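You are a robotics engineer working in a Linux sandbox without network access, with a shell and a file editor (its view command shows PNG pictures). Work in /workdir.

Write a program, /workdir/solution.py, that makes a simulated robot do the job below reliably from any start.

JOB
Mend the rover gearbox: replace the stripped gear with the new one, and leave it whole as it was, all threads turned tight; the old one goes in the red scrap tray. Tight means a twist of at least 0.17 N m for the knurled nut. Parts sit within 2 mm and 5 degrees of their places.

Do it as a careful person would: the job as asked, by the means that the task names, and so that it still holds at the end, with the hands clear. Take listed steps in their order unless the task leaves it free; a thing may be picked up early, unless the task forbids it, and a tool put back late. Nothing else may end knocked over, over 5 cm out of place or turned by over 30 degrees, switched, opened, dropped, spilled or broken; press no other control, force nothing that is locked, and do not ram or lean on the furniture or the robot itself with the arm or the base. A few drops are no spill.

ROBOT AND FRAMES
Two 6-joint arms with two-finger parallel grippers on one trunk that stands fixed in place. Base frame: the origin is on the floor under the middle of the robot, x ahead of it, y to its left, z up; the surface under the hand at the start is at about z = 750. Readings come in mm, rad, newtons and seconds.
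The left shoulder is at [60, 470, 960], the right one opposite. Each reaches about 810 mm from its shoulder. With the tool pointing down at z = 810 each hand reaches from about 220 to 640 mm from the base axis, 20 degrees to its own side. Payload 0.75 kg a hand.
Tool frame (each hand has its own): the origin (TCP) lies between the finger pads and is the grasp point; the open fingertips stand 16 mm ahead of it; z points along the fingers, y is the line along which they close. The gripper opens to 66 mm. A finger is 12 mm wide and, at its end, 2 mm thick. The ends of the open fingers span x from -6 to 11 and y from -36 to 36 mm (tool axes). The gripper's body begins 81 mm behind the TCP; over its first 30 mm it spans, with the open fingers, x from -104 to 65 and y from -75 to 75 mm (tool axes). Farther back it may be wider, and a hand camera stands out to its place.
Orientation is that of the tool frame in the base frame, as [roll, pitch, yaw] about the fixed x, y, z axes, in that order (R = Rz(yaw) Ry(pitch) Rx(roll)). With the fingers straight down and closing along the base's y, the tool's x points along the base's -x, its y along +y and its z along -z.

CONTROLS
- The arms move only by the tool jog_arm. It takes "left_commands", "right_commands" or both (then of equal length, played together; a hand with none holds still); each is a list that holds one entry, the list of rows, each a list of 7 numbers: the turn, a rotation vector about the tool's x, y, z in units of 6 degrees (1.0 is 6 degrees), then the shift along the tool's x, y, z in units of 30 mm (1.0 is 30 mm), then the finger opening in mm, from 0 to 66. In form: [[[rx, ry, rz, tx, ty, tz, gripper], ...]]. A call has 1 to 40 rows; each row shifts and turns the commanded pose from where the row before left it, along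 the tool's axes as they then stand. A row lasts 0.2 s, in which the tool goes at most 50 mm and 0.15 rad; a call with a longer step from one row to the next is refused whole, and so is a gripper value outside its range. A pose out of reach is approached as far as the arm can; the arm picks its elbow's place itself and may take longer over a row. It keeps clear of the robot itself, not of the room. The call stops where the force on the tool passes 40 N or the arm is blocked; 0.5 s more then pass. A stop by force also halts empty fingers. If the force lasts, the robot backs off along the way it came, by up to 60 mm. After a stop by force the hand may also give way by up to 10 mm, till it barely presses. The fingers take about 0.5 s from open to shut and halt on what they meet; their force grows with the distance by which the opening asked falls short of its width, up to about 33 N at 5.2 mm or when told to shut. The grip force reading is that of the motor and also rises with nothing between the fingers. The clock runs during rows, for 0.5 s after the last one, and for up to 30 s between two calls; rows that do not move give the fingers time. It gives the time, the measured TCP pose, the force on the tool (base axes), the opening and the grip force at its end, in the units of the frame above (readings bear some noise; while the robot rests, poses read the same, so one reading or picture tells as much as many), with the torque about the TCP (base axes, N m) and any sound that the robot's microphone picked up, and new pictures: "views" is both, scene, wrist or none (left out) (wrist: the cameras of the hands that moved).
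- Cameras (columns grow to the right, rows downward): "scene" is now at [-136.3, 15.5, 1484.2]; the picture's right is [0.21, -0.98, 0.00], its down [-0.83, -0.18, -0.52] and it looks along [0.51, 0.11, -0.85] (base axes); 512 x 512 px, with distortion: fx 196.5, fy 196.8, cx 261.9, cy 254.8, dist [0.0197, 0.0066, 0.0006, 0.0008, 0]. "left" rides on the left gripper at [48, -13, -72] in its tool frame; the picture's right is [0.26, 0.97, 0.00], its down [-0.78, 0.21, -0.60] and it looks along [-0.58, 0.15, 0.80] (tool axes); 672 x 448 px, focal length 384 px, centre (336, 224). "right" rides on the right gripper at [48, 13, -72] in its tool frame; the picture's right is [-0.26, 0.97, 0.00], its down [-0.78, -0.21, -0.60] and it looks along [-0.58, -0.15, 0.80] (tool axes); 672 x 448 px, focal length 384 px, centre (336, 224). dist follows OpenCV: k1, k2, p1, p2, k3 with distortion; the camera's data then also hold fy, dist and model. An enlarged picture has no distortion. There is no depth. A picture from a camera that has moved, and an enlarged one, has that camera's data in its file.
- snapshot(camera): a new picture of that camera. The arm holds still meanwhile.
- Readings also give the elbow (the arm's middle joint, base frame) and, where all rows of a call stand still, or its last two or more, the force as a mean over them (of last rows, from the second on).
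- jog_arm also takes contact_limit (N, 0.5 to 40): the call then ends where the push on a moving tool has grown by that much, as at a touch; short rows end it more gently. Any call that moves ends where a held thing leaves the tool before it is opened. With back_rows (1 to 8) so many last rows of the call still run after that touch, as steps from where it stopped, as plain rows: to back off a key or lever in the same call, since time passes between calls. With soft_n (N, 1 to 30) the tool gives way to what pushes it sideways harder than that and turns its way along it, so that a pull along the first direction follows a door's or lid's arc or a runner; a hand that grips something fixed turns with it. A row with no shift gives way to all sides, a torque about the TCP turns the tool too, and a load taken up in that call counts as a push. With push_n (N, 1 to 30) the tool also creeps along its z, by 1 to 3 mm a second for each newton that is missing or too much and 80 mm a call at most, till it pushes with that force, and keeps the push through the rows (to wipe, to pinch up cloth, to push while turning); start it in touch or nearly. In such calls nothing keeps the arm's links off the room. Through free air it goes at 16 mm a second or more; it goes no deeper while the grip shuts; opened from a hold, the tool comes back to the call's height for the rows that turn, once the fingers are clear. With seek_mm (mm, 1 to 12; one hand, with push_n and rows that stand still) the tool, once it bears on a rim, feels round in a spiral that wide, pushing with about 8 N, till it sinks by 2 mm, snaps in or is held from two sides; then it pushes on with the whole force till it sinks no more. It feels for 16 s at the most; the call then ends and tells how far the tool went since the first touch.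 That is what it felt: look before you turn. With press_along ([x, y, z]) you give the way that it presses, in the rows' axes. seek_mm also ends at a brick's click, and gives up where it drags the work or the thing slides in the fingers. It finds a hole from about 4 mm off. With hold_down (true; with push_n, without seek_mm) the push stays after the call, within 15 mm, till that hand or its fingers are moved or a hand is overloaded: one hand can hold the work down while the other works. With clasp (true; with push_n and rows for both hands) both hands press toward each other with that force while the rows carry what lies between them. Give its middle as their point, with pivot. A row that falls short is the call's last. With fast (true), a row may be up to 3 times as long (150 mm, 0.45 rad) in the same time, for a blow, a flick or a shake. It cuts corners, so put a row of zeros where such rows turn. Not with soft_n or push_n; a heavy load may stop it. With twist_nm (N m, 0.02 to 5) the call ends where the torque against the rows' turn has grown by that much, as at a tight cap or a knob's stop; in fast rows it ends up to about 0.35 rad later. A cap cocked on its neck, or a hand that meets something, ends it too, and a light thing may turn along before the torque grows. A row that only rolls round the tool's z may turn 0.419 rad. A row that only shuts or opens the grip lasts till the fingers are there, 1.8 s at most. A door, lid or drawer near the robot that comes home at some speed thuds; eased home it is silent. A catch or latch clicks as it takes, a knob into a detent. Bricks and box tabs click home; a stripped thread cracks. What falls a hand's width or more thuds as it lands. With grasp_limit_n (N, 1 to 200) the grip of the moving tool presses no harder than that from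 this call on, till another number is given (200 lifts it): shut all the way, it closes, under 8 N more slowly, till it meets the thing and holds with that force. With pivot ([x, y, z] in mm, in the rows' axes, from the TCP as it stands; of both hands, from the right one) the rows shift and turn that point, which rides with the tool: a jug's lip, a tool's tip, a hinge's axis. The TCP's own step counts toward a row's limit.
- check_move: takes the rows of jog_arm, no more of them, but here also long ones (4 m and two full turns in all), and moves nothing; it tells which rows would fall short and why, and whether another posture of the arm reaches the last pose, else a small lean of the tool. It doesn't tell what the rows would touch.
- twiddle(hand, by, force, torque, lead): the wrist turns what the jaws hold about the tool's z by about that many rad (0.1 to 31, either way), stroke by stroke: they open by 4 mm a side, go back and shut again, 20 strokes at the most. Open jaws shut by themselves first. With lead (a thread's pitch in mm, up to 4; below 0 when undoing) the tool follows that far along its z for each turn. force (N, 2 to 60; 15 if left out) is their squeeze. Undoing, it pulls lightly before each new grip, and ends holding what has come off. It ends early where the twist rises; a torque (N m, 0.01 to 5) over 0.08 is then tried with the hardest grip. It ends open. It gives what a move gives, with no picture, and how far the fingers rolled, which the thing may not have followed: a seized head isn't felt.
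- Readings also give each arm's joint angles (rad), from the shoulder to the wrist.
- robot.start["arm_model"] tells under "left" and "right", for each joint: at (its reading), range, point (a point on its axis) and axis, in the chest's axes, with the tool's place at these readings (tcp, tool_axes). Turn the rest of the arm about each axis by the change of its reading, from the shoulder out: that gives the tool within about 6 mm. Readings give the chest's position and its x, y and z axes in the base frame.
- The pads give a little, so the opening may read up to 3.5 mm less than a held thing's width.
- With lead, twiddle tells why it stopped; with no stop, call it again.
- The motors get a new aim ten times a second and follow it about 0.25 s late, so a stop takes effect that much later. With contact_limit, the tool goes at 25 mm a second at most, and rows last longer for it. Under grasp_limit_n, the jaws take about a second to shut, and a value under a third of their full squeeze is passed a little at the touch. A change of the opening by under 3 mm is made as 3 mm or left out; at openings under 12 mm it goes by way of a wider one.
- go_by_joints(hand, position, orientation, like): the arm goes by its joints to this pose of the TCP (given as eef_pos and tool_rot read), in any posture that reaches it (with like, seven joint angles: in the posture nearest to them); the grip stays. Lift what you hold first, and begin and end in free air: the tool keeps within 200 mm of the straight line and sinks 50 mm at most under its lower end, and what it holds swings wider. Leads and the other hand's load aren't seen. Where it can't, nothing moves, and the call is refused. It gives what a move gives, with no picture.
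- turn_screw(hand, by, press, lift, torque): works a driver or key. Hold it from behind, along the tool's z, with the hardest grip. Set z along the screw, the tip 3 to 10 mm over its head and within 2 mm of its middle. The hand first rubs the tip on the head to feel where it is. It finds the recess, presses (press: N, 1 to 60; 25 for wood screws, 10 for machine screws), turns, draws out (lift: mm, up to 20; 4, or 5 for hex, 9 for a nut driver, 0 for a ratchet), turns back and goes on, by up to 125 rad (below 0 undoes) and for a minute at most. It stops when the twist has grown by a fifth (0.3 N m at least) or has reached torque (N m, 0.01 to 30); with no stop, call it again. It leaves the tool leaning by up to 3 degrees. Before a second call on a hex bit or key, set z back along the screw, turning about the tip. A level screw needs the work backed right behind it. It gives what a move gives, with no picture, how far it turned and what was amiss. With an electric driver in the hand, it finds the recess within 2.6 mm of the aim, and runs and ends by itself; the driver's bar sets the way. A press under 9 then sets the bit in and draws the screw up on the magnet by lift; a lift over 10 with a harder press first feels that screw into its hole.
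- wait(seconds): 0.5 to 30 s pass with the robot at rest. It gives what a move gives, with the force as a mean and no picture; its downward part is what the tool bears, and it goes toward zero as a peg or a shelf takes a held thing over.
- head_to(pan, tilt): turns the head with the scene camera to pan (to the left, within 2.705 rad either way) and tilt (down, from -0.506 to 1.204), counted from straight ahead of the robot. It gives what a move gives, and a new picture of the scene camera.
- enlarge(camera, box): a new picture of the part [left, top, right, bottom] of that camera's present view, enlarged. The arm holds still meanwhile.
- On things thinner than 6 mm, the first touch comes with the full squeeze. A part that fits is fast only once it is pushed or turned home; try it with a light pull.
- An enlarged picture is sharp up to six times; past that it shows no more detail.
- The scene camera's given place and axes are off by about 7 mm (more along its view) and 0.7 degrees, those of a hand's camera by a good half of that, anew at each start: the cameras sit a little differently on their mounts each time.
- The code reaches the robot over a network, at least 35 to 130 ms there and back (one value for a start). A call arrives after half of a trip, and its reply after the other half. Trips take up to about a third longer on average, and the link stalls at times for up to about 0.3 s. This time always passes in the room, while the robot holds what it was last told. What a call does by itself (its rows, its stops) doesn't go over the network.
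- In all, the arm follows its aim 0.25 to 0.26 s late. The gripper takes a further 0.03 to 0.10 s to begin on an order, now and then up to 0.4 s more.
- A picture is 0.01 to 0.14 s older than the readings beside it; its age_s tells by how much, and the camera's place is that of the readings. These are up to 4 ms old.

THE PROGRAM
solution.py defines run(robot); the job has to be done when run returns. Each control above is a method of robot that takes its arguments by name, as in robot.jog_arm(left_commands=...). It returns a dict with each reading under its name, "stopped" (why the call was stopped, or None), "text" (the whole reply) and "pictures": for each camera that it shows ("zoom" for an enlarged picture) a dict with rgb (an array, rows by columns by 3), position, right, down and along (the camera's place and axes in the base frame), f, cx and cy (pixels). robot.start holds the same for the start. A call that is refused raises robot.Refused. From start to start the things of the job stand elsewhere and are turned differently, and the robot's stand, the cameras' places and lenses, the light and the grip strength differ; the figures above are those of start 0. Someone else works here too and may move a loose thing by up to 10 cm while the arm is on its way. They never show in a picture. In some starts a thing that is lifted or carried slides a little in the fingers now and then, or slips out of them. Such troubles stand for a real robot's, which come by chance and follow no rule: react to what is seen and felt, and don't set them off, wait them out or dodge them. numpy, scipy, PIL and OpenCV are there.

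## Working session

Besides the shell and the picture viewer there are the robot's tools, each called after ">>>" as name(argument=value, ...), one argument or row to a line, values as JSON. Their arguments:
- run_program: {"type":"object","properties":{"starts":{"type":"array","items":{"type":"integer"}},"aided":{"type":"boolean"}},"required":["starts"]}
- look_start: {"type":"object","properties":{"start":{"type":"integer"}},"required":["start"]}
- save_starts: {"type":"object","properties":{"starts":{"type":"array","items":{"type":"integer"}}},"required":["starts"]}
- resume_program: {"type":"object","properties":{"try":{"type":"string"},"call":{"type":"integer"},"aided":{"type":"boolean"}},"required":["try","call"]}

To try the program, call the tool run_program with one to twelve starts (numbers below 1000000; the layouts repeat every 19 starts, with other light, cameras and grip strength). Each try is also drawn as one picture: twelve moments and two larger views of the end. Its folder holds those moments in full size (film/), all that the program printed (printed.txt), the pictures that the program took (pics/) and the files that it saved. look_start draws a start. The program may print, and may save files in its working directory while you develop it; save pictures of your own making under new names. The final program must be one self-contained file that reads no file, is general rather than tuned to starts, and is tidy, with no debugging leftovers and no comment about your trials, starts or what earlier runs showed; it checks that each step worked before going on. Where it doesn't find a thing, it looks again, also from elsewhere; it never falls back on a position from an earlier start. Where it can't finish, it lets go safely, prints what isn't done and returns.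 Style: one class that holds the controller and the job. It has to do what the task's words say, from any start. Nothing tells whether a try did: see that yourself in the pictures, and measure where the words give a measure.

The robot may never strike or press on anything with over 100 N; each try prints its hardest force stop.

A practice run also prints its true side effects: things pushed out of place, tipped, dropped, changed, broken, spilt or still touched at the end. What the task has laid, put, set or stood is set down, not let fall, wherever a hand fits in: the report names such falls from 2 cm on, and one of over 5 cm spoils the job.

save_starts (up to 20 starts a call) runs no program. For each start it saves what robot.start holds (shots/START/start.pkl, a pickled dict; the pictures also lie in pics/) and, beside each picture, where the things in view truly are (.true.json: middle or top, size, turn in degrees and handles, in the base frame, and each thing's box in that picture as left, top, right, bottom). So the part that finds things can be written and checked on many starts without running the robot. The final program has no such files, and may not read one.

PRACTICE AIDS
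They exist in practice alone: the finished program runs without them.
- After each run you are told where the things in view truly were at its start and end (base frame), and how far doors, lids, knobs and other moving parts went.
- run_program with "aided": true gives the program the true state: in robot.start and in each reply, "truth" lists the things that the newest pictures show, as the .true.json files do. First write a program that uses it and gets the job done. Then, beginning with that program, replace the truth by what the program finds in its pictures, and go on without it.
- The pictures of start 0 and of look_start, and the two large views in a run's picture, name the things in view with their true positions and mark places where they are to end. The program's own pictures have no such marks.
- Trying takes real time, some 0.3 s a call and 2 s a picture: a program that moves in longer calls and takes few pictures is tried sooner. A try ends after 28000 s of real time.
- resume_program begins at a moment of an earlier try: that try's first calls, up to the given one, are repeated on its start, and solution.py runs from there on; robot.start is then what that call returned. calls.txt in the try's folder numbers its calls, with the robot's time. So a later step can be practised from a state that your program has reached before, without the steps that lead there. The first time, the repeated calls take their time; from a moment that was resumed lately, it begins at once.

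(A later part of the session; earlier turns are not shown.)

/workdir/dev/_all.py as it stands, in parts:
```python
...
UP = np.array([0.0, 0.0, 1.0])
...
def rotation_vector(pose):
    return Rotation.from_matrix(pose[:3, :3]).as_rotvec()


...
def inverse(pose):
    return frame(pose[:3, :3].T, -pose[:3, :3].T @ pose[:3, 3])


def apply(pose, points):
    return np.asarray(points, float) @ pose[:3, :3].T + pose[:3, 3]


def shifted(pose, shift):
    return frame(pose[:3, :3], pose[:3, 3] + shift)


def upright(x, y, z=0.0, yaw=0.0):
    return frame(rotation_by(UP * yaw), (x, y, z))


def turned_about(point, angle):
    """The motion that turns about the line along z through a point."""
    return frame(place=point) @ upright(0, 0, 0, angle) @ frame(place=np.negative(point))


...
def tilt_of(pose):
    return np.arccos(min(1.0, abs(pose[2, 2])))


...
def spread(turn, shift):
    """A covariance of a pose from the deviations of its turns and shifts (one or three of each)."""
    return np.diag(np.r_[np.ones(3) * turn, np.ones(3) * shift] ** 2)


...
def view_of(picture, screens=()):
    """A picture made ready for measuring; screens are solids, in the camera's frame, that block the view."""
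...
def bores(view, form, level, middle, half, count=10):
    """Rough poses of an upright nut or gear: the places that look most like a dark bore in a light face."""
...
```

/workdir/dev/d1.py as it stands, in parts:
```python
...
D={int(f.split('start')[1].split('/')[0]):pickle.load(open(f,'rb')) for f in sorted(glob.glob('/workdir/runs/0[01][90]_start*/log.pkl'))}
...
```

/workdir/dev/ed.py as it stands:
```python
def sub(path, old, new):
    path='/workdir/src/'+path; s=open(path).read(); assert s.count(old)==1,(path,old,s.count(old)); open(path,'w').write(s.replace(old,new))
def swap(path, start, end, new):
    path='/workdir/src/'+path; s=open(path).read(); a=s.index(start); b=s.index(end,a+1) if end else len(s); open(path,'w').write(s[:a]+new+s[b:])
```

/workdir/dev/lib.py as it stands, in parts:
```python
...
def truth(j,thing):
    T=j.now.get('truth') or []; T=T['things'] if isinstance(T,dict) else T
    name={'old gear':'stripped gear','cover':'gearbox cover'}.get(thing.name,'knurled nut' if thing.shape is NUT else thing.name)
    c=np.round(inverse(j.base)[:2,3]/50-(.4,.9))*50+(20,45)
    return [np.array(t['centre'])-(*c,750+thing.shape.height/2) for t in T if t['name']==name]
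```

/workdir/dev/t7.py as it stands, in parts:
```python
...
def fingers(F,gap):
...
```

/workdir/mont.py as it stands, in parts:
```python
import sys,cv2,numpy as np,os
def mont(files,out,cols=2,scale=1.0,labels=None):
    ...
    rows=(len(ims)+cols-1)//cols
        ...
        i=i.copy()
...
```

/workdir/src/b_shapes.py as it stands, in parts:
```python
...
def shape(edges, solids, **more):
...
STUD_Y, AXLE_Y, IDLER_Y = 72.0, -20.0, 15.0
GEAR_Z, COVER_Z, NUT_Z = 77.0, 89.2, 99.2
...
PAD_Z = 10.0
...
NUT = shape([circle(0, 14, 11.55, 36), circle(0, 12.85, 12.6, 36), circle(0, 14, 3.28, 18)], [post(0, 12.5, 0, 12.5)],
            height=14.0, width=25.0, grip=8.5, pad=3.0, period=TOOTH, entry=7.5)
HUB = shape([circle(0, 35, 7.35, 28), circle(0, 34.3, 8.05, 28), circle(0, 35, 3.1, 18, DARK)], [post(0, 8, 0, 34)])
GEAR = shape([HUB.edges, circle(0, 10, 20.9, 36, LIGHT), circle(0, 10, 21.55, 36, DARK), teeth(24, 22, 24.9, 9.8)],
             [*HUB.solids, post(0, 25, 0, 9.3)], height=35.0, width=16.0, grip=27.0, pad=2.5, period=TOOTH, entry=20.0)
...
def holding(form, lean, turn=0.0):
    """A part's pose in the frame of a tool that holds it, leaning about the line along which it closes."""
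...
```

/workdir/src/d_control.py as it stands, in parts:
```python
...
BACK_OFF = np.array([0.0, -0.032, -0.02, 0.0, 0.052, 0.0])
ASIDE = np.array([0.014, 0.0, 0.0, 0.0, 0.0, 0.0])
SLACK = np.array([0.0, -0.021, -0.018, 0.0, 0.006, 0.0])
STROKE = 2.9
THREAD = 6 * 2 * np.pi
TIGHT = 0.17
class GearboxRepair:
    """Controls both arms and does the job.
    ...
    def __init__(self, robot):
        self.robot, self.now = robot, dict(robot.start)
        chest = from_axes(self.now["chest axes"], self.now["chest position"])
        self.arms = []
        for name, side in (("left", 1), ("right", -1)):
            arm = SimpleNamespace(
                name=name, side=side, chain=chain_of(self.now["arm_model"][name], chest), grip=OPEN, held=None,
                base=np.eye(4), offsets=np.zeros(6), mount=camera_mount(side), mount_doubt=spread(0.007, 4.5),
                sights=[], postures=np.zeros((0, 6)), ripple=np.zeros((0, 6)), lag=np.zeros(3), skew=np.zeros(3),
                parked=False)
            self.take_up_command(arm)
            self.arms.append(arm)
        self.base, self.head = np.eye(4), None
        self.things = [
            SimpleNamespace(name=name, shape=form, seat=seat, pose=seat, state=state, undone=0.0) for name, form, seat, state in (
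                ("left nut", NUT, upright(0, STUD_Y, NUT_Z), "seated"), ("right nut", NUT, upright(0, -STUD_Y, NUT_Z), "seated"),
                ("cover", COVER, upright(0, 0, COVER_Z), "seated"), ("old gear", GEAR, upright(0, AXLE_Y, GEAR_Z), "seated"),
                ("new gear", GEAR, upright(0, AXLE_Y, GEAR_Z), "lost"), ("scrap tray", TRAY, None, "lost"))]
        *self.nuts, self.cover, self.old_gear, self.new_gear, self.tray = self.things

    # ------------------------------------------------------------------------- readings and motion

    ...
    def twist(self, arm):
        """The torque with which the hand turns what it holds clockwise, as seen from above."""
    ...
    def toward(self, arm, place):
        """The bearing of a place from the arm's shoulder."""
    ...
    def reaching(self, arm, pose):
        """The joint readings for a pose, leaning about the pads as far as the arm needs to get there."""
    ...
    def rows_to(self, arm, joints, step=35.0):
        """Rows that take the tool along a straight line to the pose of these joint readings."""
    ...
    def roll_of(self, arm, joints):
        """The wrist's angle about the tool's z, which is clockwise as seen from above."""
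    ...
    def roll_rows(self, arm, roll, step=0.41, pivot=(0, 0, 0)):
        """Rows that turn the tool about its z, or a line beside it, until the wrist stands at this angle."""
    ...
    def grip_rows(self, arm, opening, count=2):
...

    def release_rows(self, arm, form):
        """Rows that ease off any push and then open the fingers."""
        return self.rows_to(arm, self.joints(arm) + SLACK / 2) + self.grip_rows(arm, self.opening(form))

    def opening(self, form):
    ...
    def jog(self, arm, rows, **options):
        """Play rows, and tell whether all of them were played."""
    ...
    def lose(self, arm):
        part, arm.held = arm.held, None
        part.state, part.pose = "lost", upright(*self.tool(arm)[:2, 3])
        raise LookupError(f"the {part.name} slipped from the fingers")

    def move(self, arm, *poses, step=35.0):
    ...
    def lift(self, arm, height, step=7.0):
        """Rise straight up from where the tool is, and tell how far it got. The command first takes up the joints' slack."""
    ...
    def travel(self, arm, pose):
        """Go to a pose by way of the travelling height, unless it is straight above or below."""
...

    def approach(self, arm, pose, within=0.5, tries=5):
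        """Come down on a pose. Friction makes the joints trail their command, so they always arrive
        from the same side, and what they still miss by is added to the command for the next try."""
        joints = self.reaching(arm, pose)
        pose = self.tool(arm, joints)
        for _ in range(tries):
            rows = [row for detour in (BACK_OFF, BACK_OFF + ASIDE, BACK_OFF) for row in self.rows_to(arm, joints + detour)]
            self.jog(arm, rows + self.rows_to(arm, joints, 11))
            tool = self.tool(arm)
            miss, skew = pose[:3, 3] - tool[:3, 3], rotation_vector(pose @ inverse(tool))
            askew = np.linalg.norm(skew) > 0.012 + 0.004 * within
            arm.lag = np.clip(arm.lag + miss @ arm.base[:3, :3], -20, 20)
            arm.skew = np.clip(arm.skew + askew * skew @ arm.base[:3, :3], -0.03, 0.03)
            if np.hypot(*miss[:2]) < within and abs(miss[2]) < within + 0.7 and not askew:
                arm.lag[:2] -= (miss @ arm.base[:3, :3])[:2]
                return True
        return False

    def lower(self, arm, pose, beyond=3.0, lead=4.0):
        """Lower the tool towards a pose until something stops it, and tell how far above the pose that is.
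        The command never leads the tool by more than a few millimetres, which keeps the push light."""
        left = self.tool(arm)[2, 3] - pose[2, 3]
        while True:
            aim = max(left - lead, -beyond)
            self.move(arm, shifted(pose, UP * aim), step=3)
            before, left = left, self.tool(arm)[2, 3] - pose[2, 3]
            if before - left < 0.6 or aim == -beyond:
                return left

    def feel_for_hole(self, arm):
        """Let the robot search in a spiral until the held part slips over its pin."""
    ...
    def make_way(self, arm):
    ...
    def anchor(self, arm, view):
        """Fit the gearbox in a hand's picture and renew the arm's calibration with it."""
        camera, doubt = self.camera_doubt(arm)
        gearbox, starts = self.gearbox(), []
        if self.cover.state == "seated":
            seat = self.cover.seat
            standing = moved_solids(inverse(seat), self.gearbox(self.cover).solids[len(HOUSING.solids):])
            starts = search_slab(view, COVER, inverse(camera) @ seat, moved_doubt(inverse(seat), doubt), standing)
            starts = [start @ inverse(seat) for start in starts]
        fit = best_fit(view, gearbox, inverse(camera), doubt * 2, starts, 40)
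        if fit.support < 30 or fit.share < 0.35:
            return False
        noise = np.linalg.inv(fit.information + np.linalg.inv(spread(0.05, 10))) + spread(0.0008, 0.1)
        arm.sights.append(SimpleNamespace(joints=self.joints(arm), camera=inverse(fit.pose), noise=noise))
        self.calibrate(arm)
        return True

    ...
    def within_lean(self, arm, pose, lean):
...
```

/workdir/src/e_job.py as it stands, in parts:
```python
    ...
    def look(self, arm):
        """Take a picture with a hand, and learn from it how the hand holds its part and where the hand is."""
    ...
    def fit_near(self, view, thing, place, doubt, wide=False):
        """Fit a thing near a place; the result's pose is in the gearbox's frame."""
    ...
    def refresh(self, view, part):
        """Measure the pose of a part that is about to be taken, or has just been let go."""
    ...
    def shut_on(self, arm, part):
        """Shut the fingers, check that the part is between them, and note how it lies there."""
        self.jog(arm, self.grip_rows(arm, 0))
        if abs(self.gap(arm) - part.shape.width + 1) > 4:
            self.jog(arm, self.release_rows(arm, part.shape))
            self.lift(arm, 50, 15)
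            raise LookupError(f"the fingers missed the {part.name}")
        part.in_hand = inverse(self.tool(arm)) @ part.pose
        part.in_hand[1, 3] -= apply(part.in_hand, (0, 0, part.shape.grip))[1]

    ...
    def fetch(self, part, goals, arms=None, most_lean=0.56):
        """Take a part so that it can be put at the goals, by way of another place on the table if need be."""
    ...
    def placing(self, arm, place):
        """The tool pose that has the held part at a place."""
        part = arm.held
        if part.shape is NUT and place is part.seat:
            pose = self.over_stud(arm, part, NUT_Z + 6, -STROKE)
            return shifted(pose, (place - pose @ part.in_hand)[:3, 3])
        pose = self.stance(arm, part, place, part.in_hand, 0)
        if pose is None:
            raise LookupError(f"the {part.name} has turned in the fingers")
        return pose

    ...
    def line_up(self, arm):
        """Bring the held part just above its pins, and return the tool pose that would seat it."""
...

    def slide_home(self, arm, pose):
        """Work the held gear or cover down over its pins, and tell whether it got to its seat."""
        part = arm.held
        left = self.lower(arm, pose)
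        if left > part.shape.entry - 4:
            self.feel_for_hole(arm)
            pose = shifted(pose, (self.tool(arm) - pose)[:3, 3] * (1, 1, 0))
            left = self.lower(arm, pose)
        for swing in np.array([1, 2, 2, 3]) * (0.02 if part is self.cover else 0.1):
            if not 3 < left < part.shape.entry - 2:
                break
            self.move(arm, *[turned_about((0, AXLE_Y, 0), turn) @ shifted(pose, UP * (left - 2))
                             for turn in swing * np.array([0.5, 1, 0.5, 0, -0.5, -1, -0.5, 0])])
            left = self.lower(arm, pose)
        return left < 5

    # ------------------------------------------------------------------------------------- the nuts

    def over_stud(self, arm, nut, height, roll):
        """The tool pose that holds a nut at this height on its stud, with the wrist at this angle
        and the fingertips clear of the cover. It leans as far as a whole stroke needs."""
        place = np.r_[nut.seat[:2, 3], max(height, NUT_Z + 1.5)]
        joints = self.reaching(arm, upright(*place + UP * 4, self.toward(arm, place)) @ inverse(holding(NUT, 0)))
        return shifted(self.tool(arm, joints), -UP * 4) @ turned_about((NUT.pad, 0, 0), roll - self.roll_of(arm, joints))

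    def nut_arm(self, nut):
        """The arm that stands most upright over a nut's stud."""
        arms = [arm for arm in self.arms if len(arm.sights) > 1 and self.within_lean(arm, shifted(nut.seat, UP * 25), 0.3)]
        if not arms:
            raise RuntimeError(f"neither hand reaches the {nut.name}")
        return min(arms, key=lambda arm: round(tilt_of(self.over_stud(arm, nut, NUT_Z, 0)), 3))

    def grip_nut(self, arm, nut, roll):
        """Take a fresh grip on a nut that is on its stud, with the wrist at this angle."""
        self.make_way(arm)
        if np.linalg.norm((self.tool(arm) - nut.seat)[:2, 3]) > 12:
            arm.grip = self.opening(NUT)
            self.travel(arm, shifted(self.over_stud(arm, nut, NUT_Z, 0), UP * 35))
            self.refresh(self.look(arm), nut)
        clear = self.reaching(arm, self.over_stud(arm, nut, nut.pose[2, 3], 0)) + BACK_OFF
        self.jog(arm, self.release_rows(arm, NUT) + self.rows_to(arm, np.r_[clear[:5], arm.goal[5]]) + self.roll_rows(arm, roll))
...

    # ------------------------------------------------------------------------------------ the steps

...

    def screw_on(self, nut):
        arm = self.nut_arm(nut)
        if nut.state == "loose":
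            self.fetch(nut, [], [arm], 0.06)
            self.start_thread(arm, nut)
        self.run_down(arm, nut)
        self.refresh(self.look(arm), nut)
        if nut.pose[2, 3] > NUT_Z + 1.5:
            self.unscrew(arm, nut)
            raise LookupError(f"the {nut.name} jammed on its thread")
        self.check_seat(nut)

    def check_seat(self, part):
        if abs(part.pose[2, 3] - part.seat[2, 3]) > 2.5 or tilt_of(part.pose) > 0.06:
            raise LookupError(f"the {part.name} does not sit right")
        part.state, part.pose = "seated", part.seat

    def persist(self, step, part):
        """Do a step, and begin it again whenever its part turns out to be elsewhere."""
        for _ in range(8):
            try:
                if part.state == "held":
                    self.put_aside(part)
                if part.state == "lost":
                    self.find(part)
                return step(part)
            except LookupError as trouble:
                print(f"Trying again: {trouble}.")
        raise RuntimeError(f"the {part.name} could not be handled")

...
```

```bash
cd /workdir; python3 - <<'EOF'
import re,glob,numpy as np
P=[]
for f in glob.glob('runs/017*/trace.txt'):
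    for l in open(f):
        m=re.match(r"--- (\d+) jog_arm \{'\w+': (\d+), 'pivot': \[(.*?)\]",l)
        if m and 5<=int(m[2])<=15: P.append((np.hypot(*[float(x) for x in m[3].split(',')][:2]).round(2),f[9:16],m[1],m[2]))
P.sort(); print(P[-6:])
EOF
tail -5 runs/017_start45/log.txt | cut -c1-250; grep ' hold ' runs/017_start45/log.txt | tail -5 | cut -c1-200; dev/lg.py 017_start38 402 418 2 | cut -c1-130;  dev/lg.py 017_start38 270 337 2 | grep -v 'jog[56] ' | cut -c1-130 | head -70
```

```text
[(np.float64(5.08), 'start40', '103', '15'), (np.float64(5.13), 'start45', '543', '15'), (np.float64(5.13), 'start45', '549', '12'), (np.float64(5.22), 'start45', '579', '15'), (np.float64(5.23), 'start45', '104', '15'), (np.float64(5.9), 'start45', '708', '12')]
           ~~~~~~~~~~~~^^
Refused: row 1 steps farther than a row can; nothing moved

679  hold right nut OK 38 0.83 grip point [3.31, 0.04, 8.43] moved [0.07, 0.04, -0.89] tilt [-0.1, -0.5] turned [0.0, 0.2, 0.0]
681  hold right nut OK 32 0.69 grip point [3.37, 0.05, 8.4] moved [0.06, 0.01, -0.03] tilt [-0.9, -0.6] turned [-0.1, 0.8, -0.0]
684  hold right nut OK 35 0.76 grip point [3.46, 0.01, 8.39] moved [0.1, -0.04, -0.02] tilt [-1.5, -0.6] turned [0.0, 0.6, -0.0]
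698  hold right nut OK 25 0.6 grip point [7.71, -0.05, 2.48] moved [4.25, -0.07, -5.9] tilt [8.1, -0.6] turned [0.0, -9.6, -0.0]
701  hold right nut OK 18 0.44 grip point [5.9, 0.15, 3.01] moved [-1.81, 0.21, 0.53] tilt [6.4, -0.5] turned [0.0, 1.7, 0.0]
402 jog2 l [-1.3,74.7,119.6] m[0.3,0.2,0.4] tilt [-0.2,0.3] roll -2.89 gap 23.2 F [-0.7,-0.9,7.2] -0.07
403 jog15 l [-2.7,73.7,118.5] m[-1.1,-0.8,-0.5] tilt [-0.4,0.5] roll 2.88 gap 23.2 F [0.3,-1.3,5.9] 0.05
## -> tighten False
404 jog19 l [-2.4,75.3,129.1] m[-3.4,4.2,-11] tilt [-1.6,1.4] roll -2.89 gap 45.2 F [-1.5,0.6,-1.9] -0.04
405 jog5 l [-0.9,74.5,120.7] m[0.7,-0.1,1.5] tilt [-0.2,0.2] roll -2.89 gap 45.2 F [0.3,-0.6,1.2] -0.07
406 fit left nut OK 33 0.65 [-0,72.5,99.6] yaw -0 tilt [-0.1,0.1] T[-115,10,0],140,0
407 jog2 l [-1.1,74.2,119.2] m[0.5,-0.3,0] tilt [-0.3,0.2] roll -2.89 gap 23.6 F [-0.5,-0.3,7.3] -0.06
408 jog5 l [2,72.8,120.1] m[3.5,-1.7,0.6] tilt [0.3,-0.4] roll -1.16 gap 23.2 F [1.2,-1.9,1.6] 0.07
409 STOP row 21 (left hand): the torque grew by the amount asked
409 jog68 l [0.9,70.7,118] m[0,0,0] tilt [-0.4,-0.2] roll 0.03 gap 23.2 F [0.5,0.4,0.5] -0.2
410 jog1 l [1.2,71.1,118] m[0.3,0.4,0] tilt [-0.4,-0.2] roll 0.04 gap 23.2 F [-1,1.1,-0.4] 0.21
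411 jog1 l [1.2,71.1,118] m[0.3,0.4,0] tilt [-0.4,-0.2] roll 0.06 gap 23.2 F [-2.3,0.9,-1.6] 0.24
412 jog1 l [0.9,70.8,118] m[0.1,0.1,0] tilt [-0.5,-0.3] roll 0.09 gap 23.2 F [-0.9,0.3,0.4] 0.26
413 jog1 l [0.9,70.8,118] m[0.1,0.1,0] tilt [-0.5,-0.3] roll 0.13 gap 23.2 F [-0.6,0.7,-0.2] 0.32
414 jog1 l [1.2,70.1,118.5] m[0.3,-0.6,0.6] tilt [-0.5,-0.4] roll 0.15 gap 23.2 F [-1.6,0.4,-0.3] 0.25
415 jog1 l [1.1,70,118.5] m[0.2,-0.8,0.6] tilt [-0.5,-0.5] roll 0.19 gap 23.2 F [-0.4,-0.4,-0.1] 0.35
## -> tighten True
416 jog3 l [2.3,69.6,118.5] m[-1.2,1.7,-7.5] tilt [-0.1,-0.6] roll 0.17 gap 45.2 F [0.5,0.6,0.5] -0.04
417 jog3 l [2.1,70.3,146.1] m[-4.4,4.2,-17.6] tilt [-0.3,-0.3] roll 0.16 gap 45.2 F [-0.6,0.3,-2.2] -0.02
418 fit left nut OK 40 0.79 [0,71.6,98.7] yaw 0 tilt [-0.2,-0.1] T[-115,10,0],140,0
CHECK screw_on_right_nut call 418 t 699.6
## 418 screw_on [right nut]
## -> (left,0) 0 s
## 418 take [left,right nut,[3,0,18.5]]
270 hold cover OK 67 0.65 [2.87,0.01,9.9] tilt [-0.6,0.1] T[-6,4,135],-90,2
273 hold cover OK 69 0.67 [2.93,0.02,9.96] tilt [-0.5,0.1] T[-1,1,117],-90,0
276 jog2 l [0.3,-3.6,130.6] m[0.3,-0.7,1.2] tilt [-0.3,-0.3] roll 0.69 gap 50.9 F [0.5,-0.6,0.3] 0.01
277 jog1 l [0.2,-3.5,129] m[0.2,-0.7,2.4] tilt [-0.3,-0.3] roll 0.69 gap 50.9 F [0.3,0.4,6.4] 0.05
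278 jog1 l [1.1,-3.7,129] m[1.2,-0.9,4] tilt [-0.2,-0.4] roll 0.69 gap 50.9 F [0.8,-0.6,8.8] 0.05
## -> lower 22.278423767381938
## 278 feel_for_hole [left]
279 STOP row 3 (left hand): it sank and bears again,or is held from two sides
279 jog3 l [-1.9,-0.9,122.8] m[0,0,0] tilt [0.6,-0.7] roll 0.68 gap 50.9 F [-0.1,-1.3,0.9] 0
280 jog3 l [-1.5,-1.2,122.7] m[0.4,-0.3,3.9] tilt [0.2,-0.6] roll 0.67 gap 50.9 F [-0.2,0,4.1] 0.06
## -> lower 15.980579878315567
281 jog8 l [-1.6,-1.1,122.9] m[0.3,-0.2,2.3] tilt [0.1,-0.6] roll 0.68 gap 50.9 F [-1.1,0.4,1.5] -0.1
282 jog1 l [-1.6,-1.1,122.9] m[0.3,-0.2,4] tilt [0.1,-0.6] roll 0.68 gap 50.9 F [-0.3,0,3.4] -0.08
## -> lower 16.26337332956747
283 jog8 l [-1.2,-1.3,123.4] m[0.7,-0.4,2.5] tilt [-0.1,-0.5] roll 0.68 gap 50.9 F [-1.6,0.4,1.4] -0.06
284 jog1 l [-1.7,-1.5,122.4] m[0.2,-0.6,3] tilt [-0.1,-0.5] roll 0.67 gap 50.9 F [-2.6,2.8,2.7] -0.06
285 jog1 l [-1.7,-1.5,122.4] m[0.2,-0.6,4] tilt [-0.1,-0.5] roll 0.67 gap 50.9 F [-1.2,0.6,3.7] -0.04
## -> lower 15.710487795079771
286 jog8 l [-1.3,-0.8,122.4] m[0.6,0.1,2] tilt [-0.3,-0.6] roll 0.68 gap 50.9 F [-1.9,0,1.5] -0.06
287 jog1 l [-1.9,-1.7,122.4] m[-0,-0.8,4] tilt [-0.3,-0.6] roll 0.68 gap 50.9 F [0.5,-0.6,5.2] -0.08
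## -> lower 15.716572525407187
288 jog8 l [-0.1,-1.6,122.4] m[1.8,-0.6,2] tilt [0,-0.8] roll 0.68 gap 50.9 F [1.2,-0.3,0.9] -0.09
289 jog1 l [-0.1,-1.6,122.4] m[1.8,-0.6,4] tilt [0,-0.8] roll 0.68 gap 50.9 F [-0.5,-1.1,3] -0.08
## -> lower 15.7066284409931
## -> slide_home False
290 jog4 l [-1,-1.1,137.4] m[-4.4,4,-18.7] tilt [-0.6,-0.3] roll 0.67 gap 50.9 F [-0.9,-0.3,-2.1] -0.04
291 jog1 l [-1.9,-0.4,144.8] m[-1.9,2.4,-9.9] tilt [-1.2,0.3] roll 0.67 gap 50.9 F [-1.7,2.7,-1.3] 0.05
292 hold cover OK 66 0.64 [2.91,0.03,9.86] tilt [-1.2,0.2] T[-2,3,128],-89,2
295 hold cover OK 69 0.67 [2.8,0.03,9.82] tilt [-1.2,0.2] T[0,-1,118],-89,0
301 jog2 l [1.9,-1.1,129.1] m[1.9,1.5,0.7] tilt [0.2,-1.2] roll 0.7 gap 50.9 F [1.4,-0.3,1.7] -0.02
302 jog2 l [2.3,-1.5,129.1] m[2.4,1.1,4] tilt [0.3,-1.3] roll 0.7 gap 50.9 F [0.9,-0.7,9.2] -0.08
## -> lower 22.546883628767375
## 302 feel_for_hole [left]
303 STOP row 3 (left hand): it sank and bears again,or is held from two sides
303 jog3 l [-2.3,-1,121.9] m[0,0,0] tilt [2.2,-0.6] roll 0.65 gap 50.9 F [2.3,-2.3,3.8] 0.05
304 jog4 l [-2,-1,123.3] m[0.3,0,5.4] tilt [0.6,-1.4] roll 0.68 gap 50.9 F [-0.8,0.2,4.4] 0.18
## -> lower 16.683284204527297
305 jog8 l [-1.7,-0.4,123.1] m[0.7,0.6,1.9] tilt [0.4,-1.3] roll 0.7 gap 50.9 F [0.7,-0.4,2.5] -0.06
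306 jog1 l [-1.7,-0.4,123.1] m[0.7,0.6,4] tilt [0.4,-1.3] roll 0.69 gap 50.9 F [-0.3,0.3,4.1] -0.03
## -> lower 16.566686719673214
307 jog8 l [-1.9,-1,123.3] m[0.4,0.1,2.1] tilt [0.2,-1.3] roll 0.69 gap 50.9 F [-1.7,3.2,1.3] -0.03
308 jog1 l [-1.9,-1,123.3] m[0.4,0.1,4] tilt [0.2,-1.3] roll 0.69 gap 50.9 F [0.5,1,5.4] 0.05
## -> lower 16.697853130274382
309 jog8 l [-1.4,-1,122.8] m[0.9,0,1.5] tilt [0.2,-1.3] roll 0.7 gap 50.9 F [0.9,0.2,4] -0.16
310 jog1 l [-1,-1.1,122.8] m[1.4,-0.1,4] tilt [0.4,-1.3] roll 0.69 gap 50.9 F [0.1,-0.5,3.6] -0.06
## -> lower 16.240566868549934
311 jog8 l [-0.5,-1.5,122.8] m[1.8,-0.5,2] tilt [0.3,-1.6] roll 0.7 gap 50.9 F [2,-2.1,2.5] -0.05
312 jog1 l [-0.5,-1.5,121.7] m[1.9,-0.5,2.8] tilt [0.4,-1.7] roll 0.7 gap 50.9 F [1.9,-2.5,0.8] -0.07
313 jog1 l [-0.7,-1.2,121.1] m[1.6,-0.2,3.4] tilt [0.3,-1.7] roll 0.7 gap 50.9 F [1.2,-2.4,0.5] -0.07
## -> lower 14.522799534523585
## -> slide_home False
314 jog4 l [-2.1,-0.6,138.1] m[-4.9,4.3,-17.8] tilt [-0.2,-1.3] roll 0.7 gap 50.9 F [-0.2,0.1,-1.8] 0.03
315 jog1 l [-3.1,1.8,144.9] m[-3.1,4.4,-9.7] tilt [-0.8,-0.3] roll 0.69 gap 50.9 F [-2.4,1.8,-1.6] -0.03
316 hold cover OK 70 0.68 [2.84,0.02,9.69] tilt [-1.4,0.2] T[-4,5,127],-90,1
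319 hold cover OK 71 0.69 [3.22,0.02,9.7] tilt [-1.3,0.2] T[0,-1,117],-90,0
325 jog2 l [-0.9,-2.6,129.8] m[-0.9,0.4,-3.1] tilt [-0.3,-1] roll 0.69 gap 50.9 F [1.3,-1.4,0.2] 0.03
326 jog3 l [-0.1,-3.5,125.2] m[-0,-0.5,-0.7] tilt [-0.3,-1.1] roll 0.69 gap 50.9 F [-1.6,0.3,0.7] 0
327 jog2 l [0.8,-2.9,121.8] m[0.9,0.1,0.7] tilt [-0.2,-1.1] roll 0.69 gap 50.9 F [-0.1,-0.9,2.3] -0.07
328 jog2 l [0.8,-2.8,118.9] m[0.8,0.2,1.1] tilt [-0,-1.3] roll 0.69 gap 50.9 F [1.5,-0.5,0.7] 0.02
329 jog1 l [0.5,-2.6,116.3] m[0.6,0.4,1.3] tilt [-0.1,-1.2] roll 0.7 gap 50.9 F [0.3,-0.5,1] -0.01
330 jog1 l [0.6,-2.7,113.8] m[0.7,0.3,1.6] tilt [-0.1,-1.2] roll 0.7 gap 50.9 F [0.4,0,1] 0.01
331 jog1 l [0.2,-2.3,111.2] m[0.3,0.7,1.3] tilt [-0.3,-1] roll 0.7 gap 50.9 F [0.3,-0.8,0.6] 0.05
332 jog1 l [1.1,-2.2,109] m[1.1,0.8,1.9] tilt [-0.3,-1.2] roll 0.7 gap 50.9 F [-0.9,-1.4,1.8] 0.01
333 jog1 l [1.1,-2.3,106.6] m[1.2,0.7,1.5] tilt [-0.2,-1.3] roll 0.7 gap 50.9 F [-0.2,0.9,0.8] 0
334 jog1 l [1.1,-1.7,106] m[1.2,1.3,2.5] tilt [-0.1,-1.2] roll 0.7 gap 50.9 F [0.9,-1.2,7.3] 0.02
## -> lower -0.4869520833609897
## -> slide_home True
335 jog3 l [1.4,-0.3,106.6] m[-1.9,3.6,-7.5] tilt [-0.4,-1] roll 0.7 gap 66.1 F [-0.2,0.4,-1] 0.02
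336 jog4 l [2.2,1.9,138.9] m[-2.7,5.8,-19] tilt [-0.6,-0.9] roll 0.7 gap 66.1 F [0.3,-0.1,-1.8] -0.04
337 fit cover OK 67 0.69 [0.8,-0.1,89.4] yaw 0.1 tilt [0.1,-0.2] T[1,0,89],-90,0
```

```bash
cd /workdir; dev/lg.py 017_start45 684 701 2 | cut -c1-130;  dev/lg.py 017_start45 494 531 2 | grep -v 'jog[56] ' | cut -c1-130 | head -50; cat dev/d1.py
```

```text
684 hold right nut OK 35 0.76 [3.46,0.01,8.39] tilt [-1.5,-0.6] T[-2,-72,108],29,4
685 jog6 l [-2.6,-68.4,129] m[-0.5,-0.6,1.7] tilt [2.2,-2.7] roll -2.89 gap 23.7 F [-1.6,1.6,1.6] -0.02
686 jog6 l [-2.2,-68.3,128] m[-0.1,-0.5,0.7] tilt [2.4,-2.8] roll -2.9 gap 23.7 F [-0.2,0.3,1.6] 0.01
687 jog6 l [-1.7,-65.9,125.8] m[0.4,1.9,-1.5] tilt [2.1,-2.5] roll -2.9 gap 23.5 F [-0.8,0,0.3] 0
688 jog6 l [-2.1,-67.2,126.3] m[-0,0.6,-1] tilt [2.1,-2.5] roll -2.9 gap 24.1 F [-1.9,1,0.2] 0
689 jog6 l [-2.7,-68.2,127.4] m[-0.6,-0.4,0.1] tilt [2,-2.5] roll -2.9 gap 24.1 F [-3.2,3.2,-0.2] 0.01
690 jog2 l [-2.1,-69.5,124.5] m[0,-1.7,1.1] tilt [2.1,-2.7] roll -2.9 gap 24.1 F [-4.6,4.9,1.6] 0.02
691 jog1 l [-0.5,-69.5,124.5] m[1.5,-1.7,4] tilt [2.3,-2.9] roll -2.9 gap 24.1 F [1.1,-3.1,7.3] 0.02
## -> lower 2.6934104683151645
692 jog12 l [1.5,-75.9,123] m[2.8,-8.1,3.6] tilt [1.7,-2.6] roll 0 gap 23.5 F [-7.1,5.4,4] 0.09
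693 jog8 l [-0.5,-69.5,118.7] m[1.2,-2,-1.3] tilt [2.2,-2.5] roll 2.89 gap 23.1 F [2.6,-2.8,6.3] 0.05
694 jog4 l [2.4,-72.7,144.4] m[0.3,-0.5,-2.6] tilt [3,-3.5] roll 2.9 gap 23.1 F [-5,4.6,-0.2] -0.03
695 jog4 l [3.3,-73.9,160.4] m[-0.8,0.4,-17.3] tilt [3.6,-4.4] roll 2.9 gap 23.1 F [5.5,-5.2,-1] 0.08
## -> comes_off True
697 jog56 l [0.3,-68.8,147.4] m[2.3,-1,-0.9] tilt [2,-2.4] roll -2.89 gap 23.1 F [-4.4,4.7,-1.2] 0.03
698 hold right nut OK 25 0.6 [7.71,-0.05,2.48] tilt [8.1,-0.6] T[1,-75,132],97,7
699 jog6 l [-1.8,-68.2,123.6] m[1.2,-2.7,1.4] tilt [2.2,-2.8] roll -2.88 gap 23.1 F [-1.3,1.8,0.9] 0.02
700 jog6 l [-3.4,-64.9,120.9] m[-0.4,0.6,-1.2] tilt [2.2,-2.8] roll -2.89 gap 23.1 F [-0.6,-0.6,0.4] 0
701 hold right nut OK 18 0.44 [5.9,0.15,3.01] tilt [6.4,-0.5] T[-1,-71,108],97,2
494 hold right nut OK 19 0.42 [2.09,-0.09,7.75] tilt [4,0.5] T[-92,150,39],-159,5
497 jog2 l [-90,154.9,24.9] m[-0.1,-0.7,-0.2] tilt [-3.2,-3.1] roll -1.19 gap 23.3 F [-0.2,-0.8,1.2] -0.03
498 jog2 l [-90.4,155.3,20.6] m[-0.5,-0.3,-0.2] tilt [-3.2,-3] roll -1.19 gap 23.3 F [0.2,-0.6,1.3] 0
499 jog2 l [-90.6,155.5,17.2] m[-0.7,-0,0.6] tilt [-3.3,-2.9] roll -1.19 gap 23.3 F [0.6,0.7,4] -0.04
500 jog2 l [-90.3,155.3,17.2] m[-0.4,-0.2,4] tilt [-3.2,-3] roll -1.19 gap 23.4 F [-3.8,2.6,14.1] -0.02
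## -> lower 1.0898044391373247
501 jog3 l [-86.7,152.7,17.9] m[-0.9,0.2,-5] tilt [-2.3,-4.4] roll -1.17 gap 45.1 F [1.9,-2.4,0.5] 0.03
502 jog4 l [-85.3,151.8,54.9] m[-6.4,3.9,-10.2] tilt [-2.2,-5.9] roll -1.14 gap 45.4 F [-0.5,-0.3,-1.9] -0.02
503 fit right nut OK 42 0.83 [-92.8,153.6,1.4] yaw -105.3 tilt [-0,0] T[-93,154,0],-159,0
## 503 screw_on [right nut]
## -> (left,0) 0 s
## 503 take [left,right nut,[3,0,18.5]]
504 jog2 l [-89.9,159.5,57.9] m[0.3,4.3,-7] tilt [-0.5,-1.1] roll -1.18 gap 45.4 F [2.8,-1.1,-2.1] -0.05
505 fit right nut OK 40 0.81 [-93.4,154.1,0.3] yaw -105.3 tilt [0,-0] T[-93,154,0],-159,0
508 fit right nut OK 42 0.83 [-93.5,153.5,0.1] yaw -105.3 tilt [0.1,0] T[-93,154,0],-159,0
510 jog2 l [-92.1,155.5,18.7] m[-1.2,0.5,0.1] tilt [-0.3,0.1] roll -1.21 gap 23.5 F [0,0.5,4.7] 0.03
511 jog4 l [-92.9,155.3,38.7] m[-8.8,5.2,-11.9] tilt [-0.6,0] roll -1.21 gap 23.5 F [1.3,0.1,-1.8] 0
512 hold right nut OK 35 0.8 [2.03,0.04,9.11] tilt [-0.1,0.2] T[-94,155,21],-159,0
## 512 start_thread [left,right nut]
513 jog20 l [-1.6,-61.6,149.2] m[-0,7.7,0] tilt [1.8,-2.4] roll -2.89 gap 23.4 F [-0.3,-0.3,1.6] -0.07
514 hold right nut OK 24 0.56 [1.93,0.08,9.29] tilt [-0.5,0.1] T[-2,-64,128],-76,4
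518 hold right nut OK 34 0.76 [2.01,0.05,9.35] tilt [-1.1,0.1] T[-1,-72,108],-76,4
524 jog2 l [-0.9,-69.4,125.2] m[0.7,-0.2,-2.6] tilt [2.6,-2.8] roll -2.9 gap 23.7 F [4.2,-6,6.7] -0.02
525 jog3 l [-0.3,-68.5,124.6] m[1.3,0.7,3.4] tilt [2.8,-3] roll -2.9 gap 23.7 F [-0.7,0.7,6.7] -0.05
## -> lower 1.6912114816830979
526 jog12 l [3.8,-73.6,122.4] m[4.4,-4.5,2.2] tilt [3.2,-3.9] roll -0.01 gap 23.4 F [3.9,-5.2,3.3] 0.08
527 jog8 l [-1.6,-69.9,120.9] m[-0.4,-1,0.1] tilt [2.8,-3] roll 2.89 gap 23.3 F [3.7,-3.8,7.4] 0.05
528 jog4 l [-2.1,-69.8,120.6] m[-3.1,2.7,-28.5] tilt [2.8,-3.1] roll 2.9 gap 23.3 F [1.8,-3,-13.1] -0.03
## -> comes_off False
529 jog19 l [-3.3,-68.6,144.1] m[-0.8,1.8,-4.8] tilt [2,-2.5] roll -2.88 gap 45.2 F [-4.8,5.5,-0.9] -0.05
531 fit right nut OK 34 0.67 [0.8,-72.2,105.3] yaw 0 tilt [0.3,0.3] T[0,-72,104],-53,0
import pickle,glob,sys
sys.path[:0]=['/workdir']
from mont import mont
D={int(f.split('start')[1].split('/')[0]):pickle.load(open(f,'rb')) for f in sorted(glob.glob('/workdir/runs/0[01][90]_start*/log.pkl'))}
def truth(s,name,key='start'):
    T=D[s][key]['truth'];T=T['things'] if isinstance(T,dict) else T
    return [t for t in T if t['name']==name]
if __name__=='__main__':
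    mont([D[s]['wide']['pictures']['zoom']['rgb'][:,:,::-1].copy() for s in D],'pics/m.png',5,.78,[str(s) for s in D])
```

```bash
cd /workdir/dev; python3 - <<'EOF'
from ed import *
sub('b_shapes.py','width=25.0, grip=8.5,','width=25.0, grip=10.0,')
swap('d_control.py','    def approach(','    def lower(','''    def approach(self, arm, pose, within=0.5, tries=5):
        """Come down on a pose. Friction makes the joints trail their command, so they always arrive
        from the same side, and what they still miss by is added to the command for the next try."""
        joints = self.reaching(arm, pose)
        pose, change = self.tool(arm, joints), np.zeros(3)
        for _ in range(tries):
            rows = [row for detour in (BACK_OFF, BACK_OFF + ASIDE, BACK_OFF) for row in self.rows_to(arm, joints + detour)]
            self.jog(arm, rows + self.rows_to(arm, joints, 11))
            tool = self.tool(arm)
            miss, skew = ((pose - tool)[:3, 3], rotation_vector(pose @ inverse(tool))) @ arm.base[:3, :3]
            askew = np.linalg.norm(skew) > 0.012 + 0.004 * within
            arrived = np.hypot(*miss[:2]) < within and abs(miss[2]) < within + 0.7 and not askew
            change = miss * (0.5 * UP if arrived else 0.5 if miss @ change < 0 else 0.9)
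            arm.lag, arm.skew = np.clip(arm.lag + change, -20, 20), np.clip(arm.skew + askew * skew, -0.03, 0.03)
            if arrived:
                return True
        return False

''')
sub('d_control.py','''        """Rows that ease off any push and then open the fingers."""
        return self.rows_to(arm, self.joints(arm) + SLACK / 2) + self.grip_rows(arm, self.opening(form))
''','''        return self.easing_rows(arm) + self.grip_rows(arm, self.opening(form))
''')
sub('d_control.py','''    def release_rows(''','''    def easing_rows(self, arm):
        """Rows that centre the command in the joints' slack, so that the tool neither pushes nor sags."""
        return self.rows_to(arm, self.joints(arm) + SLACK / 2)

    def release_rows(''')
sub('d_control.py','''part.state, part.pose = "lost", upright(*self.tool(arm)[:2, 3])''','''part.state, part.pose = "lost", self.tool(arm) @ part.in_hand''')
sub('d_control.py','if fit.support < 30 or fit.share < 0.35:','if fit.support < 20 or fit.share < 0.38:')
sub('d_control.py','''        *self.nuts, self.cover, self.old_gear, self.new_gear, self.tray = self.things
''','''        *self.nuts, self.cover, self.old_gear, self.new_gear, self.tray = self.things
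        self.new_gear.pose = self.tray.pose = np.eye(4)
''')
sub('e_job.py','''        self.jog(arm, self.grip_rows(arm, 0))
        if abs(''','''        self.jog(arm, self.easing_rows(arm) + self.grip_rows(arm, 0))
        if abs(''')
swap('e_job.py','    def slide_home(','    # ------------------------------------------------------------------------------------ the steps','''    def slide_home(self, arm, pose):
        """Work the held gear or cover down over its pins, and tell whether it got to its seat."""
        part = arm.held
        left = self.lower(arm, pose)
        if left > part.shape.entry - 4:
            self.feel_for_hole(arm)
            pose = shifted(pose, (self.tool(arm) - pose)[:3, 3] * (0.5, 0.5, 0))
            left = self.lower(arm, pose)
        for effort in (1, 2, 3, 3):
            if not 3 < left < part.shape.entry - 2:
                break
            swing, lead = effort * (0.02 if part is self.cover else 0.1), 2 + 3 * effort
            self.move(arm, *[
                turned_about((0, AXLE_Y, 0), swing * np.sin(2 * angle))
                @ shifted(pose, (effort * np.sin(angle), effort * np.sin(3 * angle), max(left - lead, -3)))
                for angle in np.linspace(0, 2 * np.pi, 19)])
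            left = self.lower(arm, pose, lead=lead)
        return left < 5

    # ------------------------------------------------------------------------------------- the nuts

    def over_stud(self, arm, place, roll):
        """The tool pose that holds a nut at a place on its stud, with the wrist at this angle.
        It leans as far as a whole stroke needs."""
        joints = self.reaching(arm, upright(*place[:3, 3] + UP * 4, self.toward(arm, place[:3, 3])) @ inverse(holding(NUT, 0)))
        return shifted(self.tool(arm, joints), -UP * 4) @ turned_about((NUT.pad, 0, 0), roll - self.roll_of(arm, joints))

    def nut_arm(self, nut):
        """The arm that stands most upright over a nut's stud."""
        arms = [arm for arm in self.arms if len(arm.sights) > 1 and self.within_lean(arm, shifted(nut.seat, UP * 25), 0.3)]
        if not arms:
            raise RuntimeError(f"neither hand reaches the {nut.name}")
        return min(arms, key=lambda arm: round(tilt_of(self.over_stud(arm, nut.seat, 0)), 3))

    def grip_nut(self, arm, nut, roll):
        """Take a fresh grip on a nut that is on its stud, with the wrist at this angle and the fingertips clear of the cover."""
        self.make_way(arm)
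        if np.linalg.norm((self.tool(arm) - nut.seat)[:2, 3]) > 12:
            arm.grip = self.opening(NUT)
            self.travel(arm, shifted(self.over_stud(arm, nut.pose, 0), UP * 35))
            self.refresh(self.look(arm), nut)
        higher = UP * np.clip(2.5 - nut.undone / (2 * np.pi), 0, 2)
        clear = self.reaching(arm, self.over_stud(arm, nut.pose, 0)) + BACK_OFF
        self.jog(arm, self.release_rows(arm, NUT) + self.rows_to(arm, np.r_[clear[:5], arm.goal[5]]) + self.roll_rows(arm, roll))
        for within in (2.0, 2.3, 2.6, 3.0):
            self.approach(arm, self.over_stud(arm, shifted(nut.pose, higher), roll), 1.2, 3)
            self.refresh(self.look(arm), nut)
            if np.linalg.norm((self.tool(arm) - self.over_stud(arm, shifted(nut.pose, higher), roll))[:3, 3]) < within:
                break
        self.shut_on(arm, nut)

    def turn_nut(self, arm, nut, roll, step=0.41, **options):
        """Turn the gripped nut about its own axis, and tell whether the wrist got to this angle."""
        pivot = np.clip(apply(nut.in_hand, (0, 0, NUT.grip)), (0, -0.5, 0), (5, 0.5, 16))
        before = self.roll_of(arm, self.joints(arm))
        done = self.jog(arm, self.roll_rows(arm, min(roll, STROKE), step, pivot), pivot=pivot.tolist(), **options)
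        nut.undone -= self.roll_of(arm, self.joints(arm)) - before
        nut.pose = shifted(nut.seat, UP * np.clip(nut.undone, 0, THREAD) / (2 * np.pi))
        return done

    def comes_off(self, arm, nut):
        """Pull lightly at the gripped nut, and keep it in the hand if it follows."""
        arm.held = nut
        if self.lift(arm, 10, 4) < 4.5:
            arm.held, nut.state = None, "on pins"
            return False
        nut.state = "held"
        self.lift(arm, 15)
        return True

    def unscrew(self, arm, nut):
        """Undo a nut in strokes, and end with it in the hand."""
        nut.state = "on pins"
        for _ in range(14):
            self.grip_nut(arm, nut, STROKE)
            self.turn_nut(arm, nut, -STROKE)
            if nut.undone > THREAD - 1.5 and self.comes_off(arm, nut):
                self.jog(arm, self.roll_rows(arm, 0))
                self.look(arm)
                return
        raise RuntimeError(f"the {nut.name} does not come off")

    def start_thread(self, arm, nut):
        """Set the held nut on its stud and turn it under a light push until the thread holds it."""
        for _ in range(4):
            pose = self.line_up(arm)
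            if tilt_of(nut.in_hand) > 0.1 or np.linalg.norm(apply(nut.in_hand, (0, 0, NUT.grip)) - (NUT.pad, 0, PAD_Z)) > 4:
                raise LookupError(f"the {nut.name} has slid in the fingers")
            self.lower(arm, shifted(pose, UP * 6), 2)
            nut.undone = THREAD
            self.turn_nut(arm, nut, 0, 0.25)
            self.turn_nut(arm, nut, STROKE)
            if not self.comes_off(arm, nut):
                return
        raise LookupError(f"the thread of the {nut.name} does not catch")

    def run_down(self, arm, nut):
        """Turn a nut down, quickly while it is surely free and then slowly until it is tight.
        If it gets tight sooner than the thread's length has it, a second grip has to confirm that."""
        drag, stall = [0.06], np.inf
        for _ in range(16):
            self.grip_nut(arm, nut, -STROKE)
            gap = self.gap(arm)
            if 1.5 < nut.undone < stall - 0.7 and self.turn_nut(arm, nut, nut.undone - 1.3 - STROKE, twist_nm=0.2):
                drag.append(self.twist(arm))
            if self.tighten(arm, nut, np.median(drag), gap):
                if nut.undone < 0.7 or nut.undone > stall - 0.7:
                    self.jog(arm, self.release_rows(arm, NUT))
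                    self.lift(arm, 30, 15)
                    return
                stall = nut.undone
        raise RuntimeError(f"the {nut.name} does not get tight")

    def tighten(self, arm, nut, drag, gap):
        """Use the rest of a stroke to tighten a nut, with a margin for the noise of the reading, and tell whether
        that was enough. Drag is what the twist reads while the nut runs free, and gap the opening of a sound grip."""
        while self.roll_of(arm, arm.goal) < STROKE - 0.05 and not self.turn_nut(arm, nut, STROKE, 0.06, twist_nm=0.1):
            twists = []
            while self.roll_of(arm, arm.goal) < STROKE and len(twists) < 20 and (len(twists) < 4 or max(twists) > 0.08):
                self.turn_nut(arm, nut, self.roll_of(arm, arm.goal) + 0.03)
                twists.append(self.twist(arm) - drag)
                if self.gap(arm) < gap - 1.2:
                    return False
                if twists[-1] > TIGHT + 0.1 or (len(twists) > 9 and np.mean(twists[-6:]) > TIGHT + 0.02):
                    return True
        return False

''')
sub('e_job.py','self.over_stud(arm, part, NUT_Z + 6, -STROKE)','self.over_stud(arm, shifted(place, UP * 6), -STROKE)')
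swap('e_job.py','    def screw_on(','    def persist(','''    def screw_on(self, nut):
        arm = self.nut_arm(nut)
        if nut.state == "loose":
            self.fetch(nut, [], [arm], 0.06)
        elif nut.undone > THREAD - 5:
            self.unscrew(arm, nut)
        if arm.held:
            self.start_thread(arm, nut)
        self.run_down(arm, nut)
        self.refresh(self.look(arm), nut)
        if nut.undone > 9 and nut.pose[2, 3] > NUT_Z + 1.2:
            nut.undone += 2 * np.pi
            self.unscrew(arm, nut)
            raise LookupError(f"the {nut.name} jammed on its thread")
        self.check_seat(nut)

    def check_seat(self, part):
        if abs(part.pose[2, 3] - part.seat[2, 3]) > (5 if part.shape is GEAR else 3) or tilt_of(part.pose) > 0.06:
            raise LookupError(f"the {part.name} does not sit right")
        part.state, part.pose = "seated", part.seat

''')
EOF
cat > t15.py <<'EOF'
# head detection of the new gear on all layouts: true and false shares
from lib import *
from d1 import *
for s in D:
    j=GearboxRepair(SimpleNamespace(start=D[s]['start']))
    c=truth(s,'gearbox cover','near')[0]['centre'];j.base=inverse(upright(c[0],c[1],750))
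    v=view_of(D[s]['wide']['pictures']['zoom']);v.camera=j.base@v.camera
    T=truth(s,'new gear') or truth(s,'new gear','wide'); T=np.array(T[0]['centre'][:2])-c[:2] if T else np.array([66,71])
    F=[j.fit_near(v,j.new_gear,p,spread((0.008, 0.008, .1), (2, 2, 4))) for p in bores(v,GEAR,0,(-40,40),350)]
    tr=[(round(f.support),round(float(f.share),2)) for f in F if np.linalg.norm(f.pose[:2,3]-T)<25]; fa=sorted([(round(f.support),round(float(f.share),2),f.pose[:2,3].round().tolist()) for f in F if np.linalg.norm(f.pose[:2,3]-T)>=25])[-2:]
    print(s%19,T.round(),tr,fa)
EOF
export OMP_NUM_THREADS=1 OPENBLAS_NUM_THREADS=1; (python3 rp.py 017_start45,017_start44 > /tmp/a.txt; python3 rp.py 017_start38 >> /tmp/a.txt ) & python3 t15.py; python3 rp.py 017_start40; wait; cat /tmp/a.txt
```

```text
0 [ -48. -242.] [(89, 0.39)] [(52, 0.23, [198.0, -103.0]), (55, 0.24, [202.0, -0.0])]
1 [-148. -158.] [(86, 0.35)] [(60, 0.27, [196.0, 26.0]), (60, 0.27, [198.0, -76.0])]
2 [-85.  79.] [(100, 0.44)] [(55, 0.24, [150.0, -248.0]), (55, 0.25, [178.0, 61.0])]
3 [-91.  12.] [(115, 0.49)] [(53, 0.24, [309.0, -56.0]), (64, 0.29, [202.0, -169.0])]
4 [-89. -30.] [(126, 0.52)] [(58, 0.26, [187.0, 1.0]), (60, 0.27, [190.0, -101.0])]
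5 [-74.  44.] [(107, 0.45)] [(53, 0.24, [217.0, -115.0]), (54, 0.24, [214.0, -218.0])]
6 [66. 71.] [] [(57, 0.26, [215.0, -209.0]), (58, 0.26, [217.0, -105.0])]
7 [-124.   60.] [(100, 0.43)] [(56, 0.25, [183.0, -207.0]), (60, 0.27, [194.0, -104.0])]
8 [-109.  -33.] [(64, 0.27)] [(58, 0.26, [305.0, 85.0]), (60, 0.27, [230.0, -77.0])]
9 [-113.  -56.] [(98, 0.43)] [(55, 0.24, [191.0, -112.0]), (59, 0.26, [181.0, -10.0])]
10 [-146.    6.] [(89, 0.38)] [(56, 0.25, [186.0, -143.0]), (58, 0.26, [196.0, -41.0])]
11 [-91. -41.] [(113, 0.49)] [(57, 0.26, [182.0, -147.0]), (75, 0.33, [-24.0, -199.0])]
12 [-42. 145.] [(103, 0.46)] [(50, 0.22, [175.0, -154.0]), (54, 0.24, [184.0, -255.0])]
13 [-122.  -44.] [(102, 0.43)] [(52, 0.23, [166.0, 54.0]), (56, 0.25, [155.0, -253.0])]
14 [-78.  43.] [(110, 0.47)] [(57, 0.25, [141.0, -193.0]), (60, 0.27, [147.0, -91.0])]
15 [-79. -38.] [(102, 0.45)] [(53, 0.24, [278.0, 174.0]), (57, 0.25, [218.0, -149.0])]
16 [-112.   29.] [(93, 0.4)] [(56, 0.25, [188.0, -75.0]), (56, 0.25, [190.0, -179.0])]
17 [-139.   19.] [(81, 0.33)] [(53, 0.24, [296.0, -126.0]), (56, 0.25, [190.0, -195.0])]
18 [ -97. -223.] [(110, 0.49)] [(52, 0.23, [174.0, -250.0]), (53, 0.24, [177.0, -148.0])]
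017_start40 anchored 59 support 3960 rms [0.38 0.54 0.63] max [1.4 1.2 1.6] mean [ 0.01 -0.23 -0.3 ]
017_start45 anchored 100 support 6915 rms [0.44 0.38 0.68] max [1.  1.  1.8] mean [-0.29  0.18  0.11]
017_start44 anchored 29 support 2249 rms [0.2  0.36 0.48] max [0.4 0.8 1.1] mean [0.05 0.01 0.24]
017_start38 anchored 61 support 4332 rms [0.42 0.32 0.53] max [0.9 0.6 1.2] mean [-0.22  0.1   0.2 ]
```

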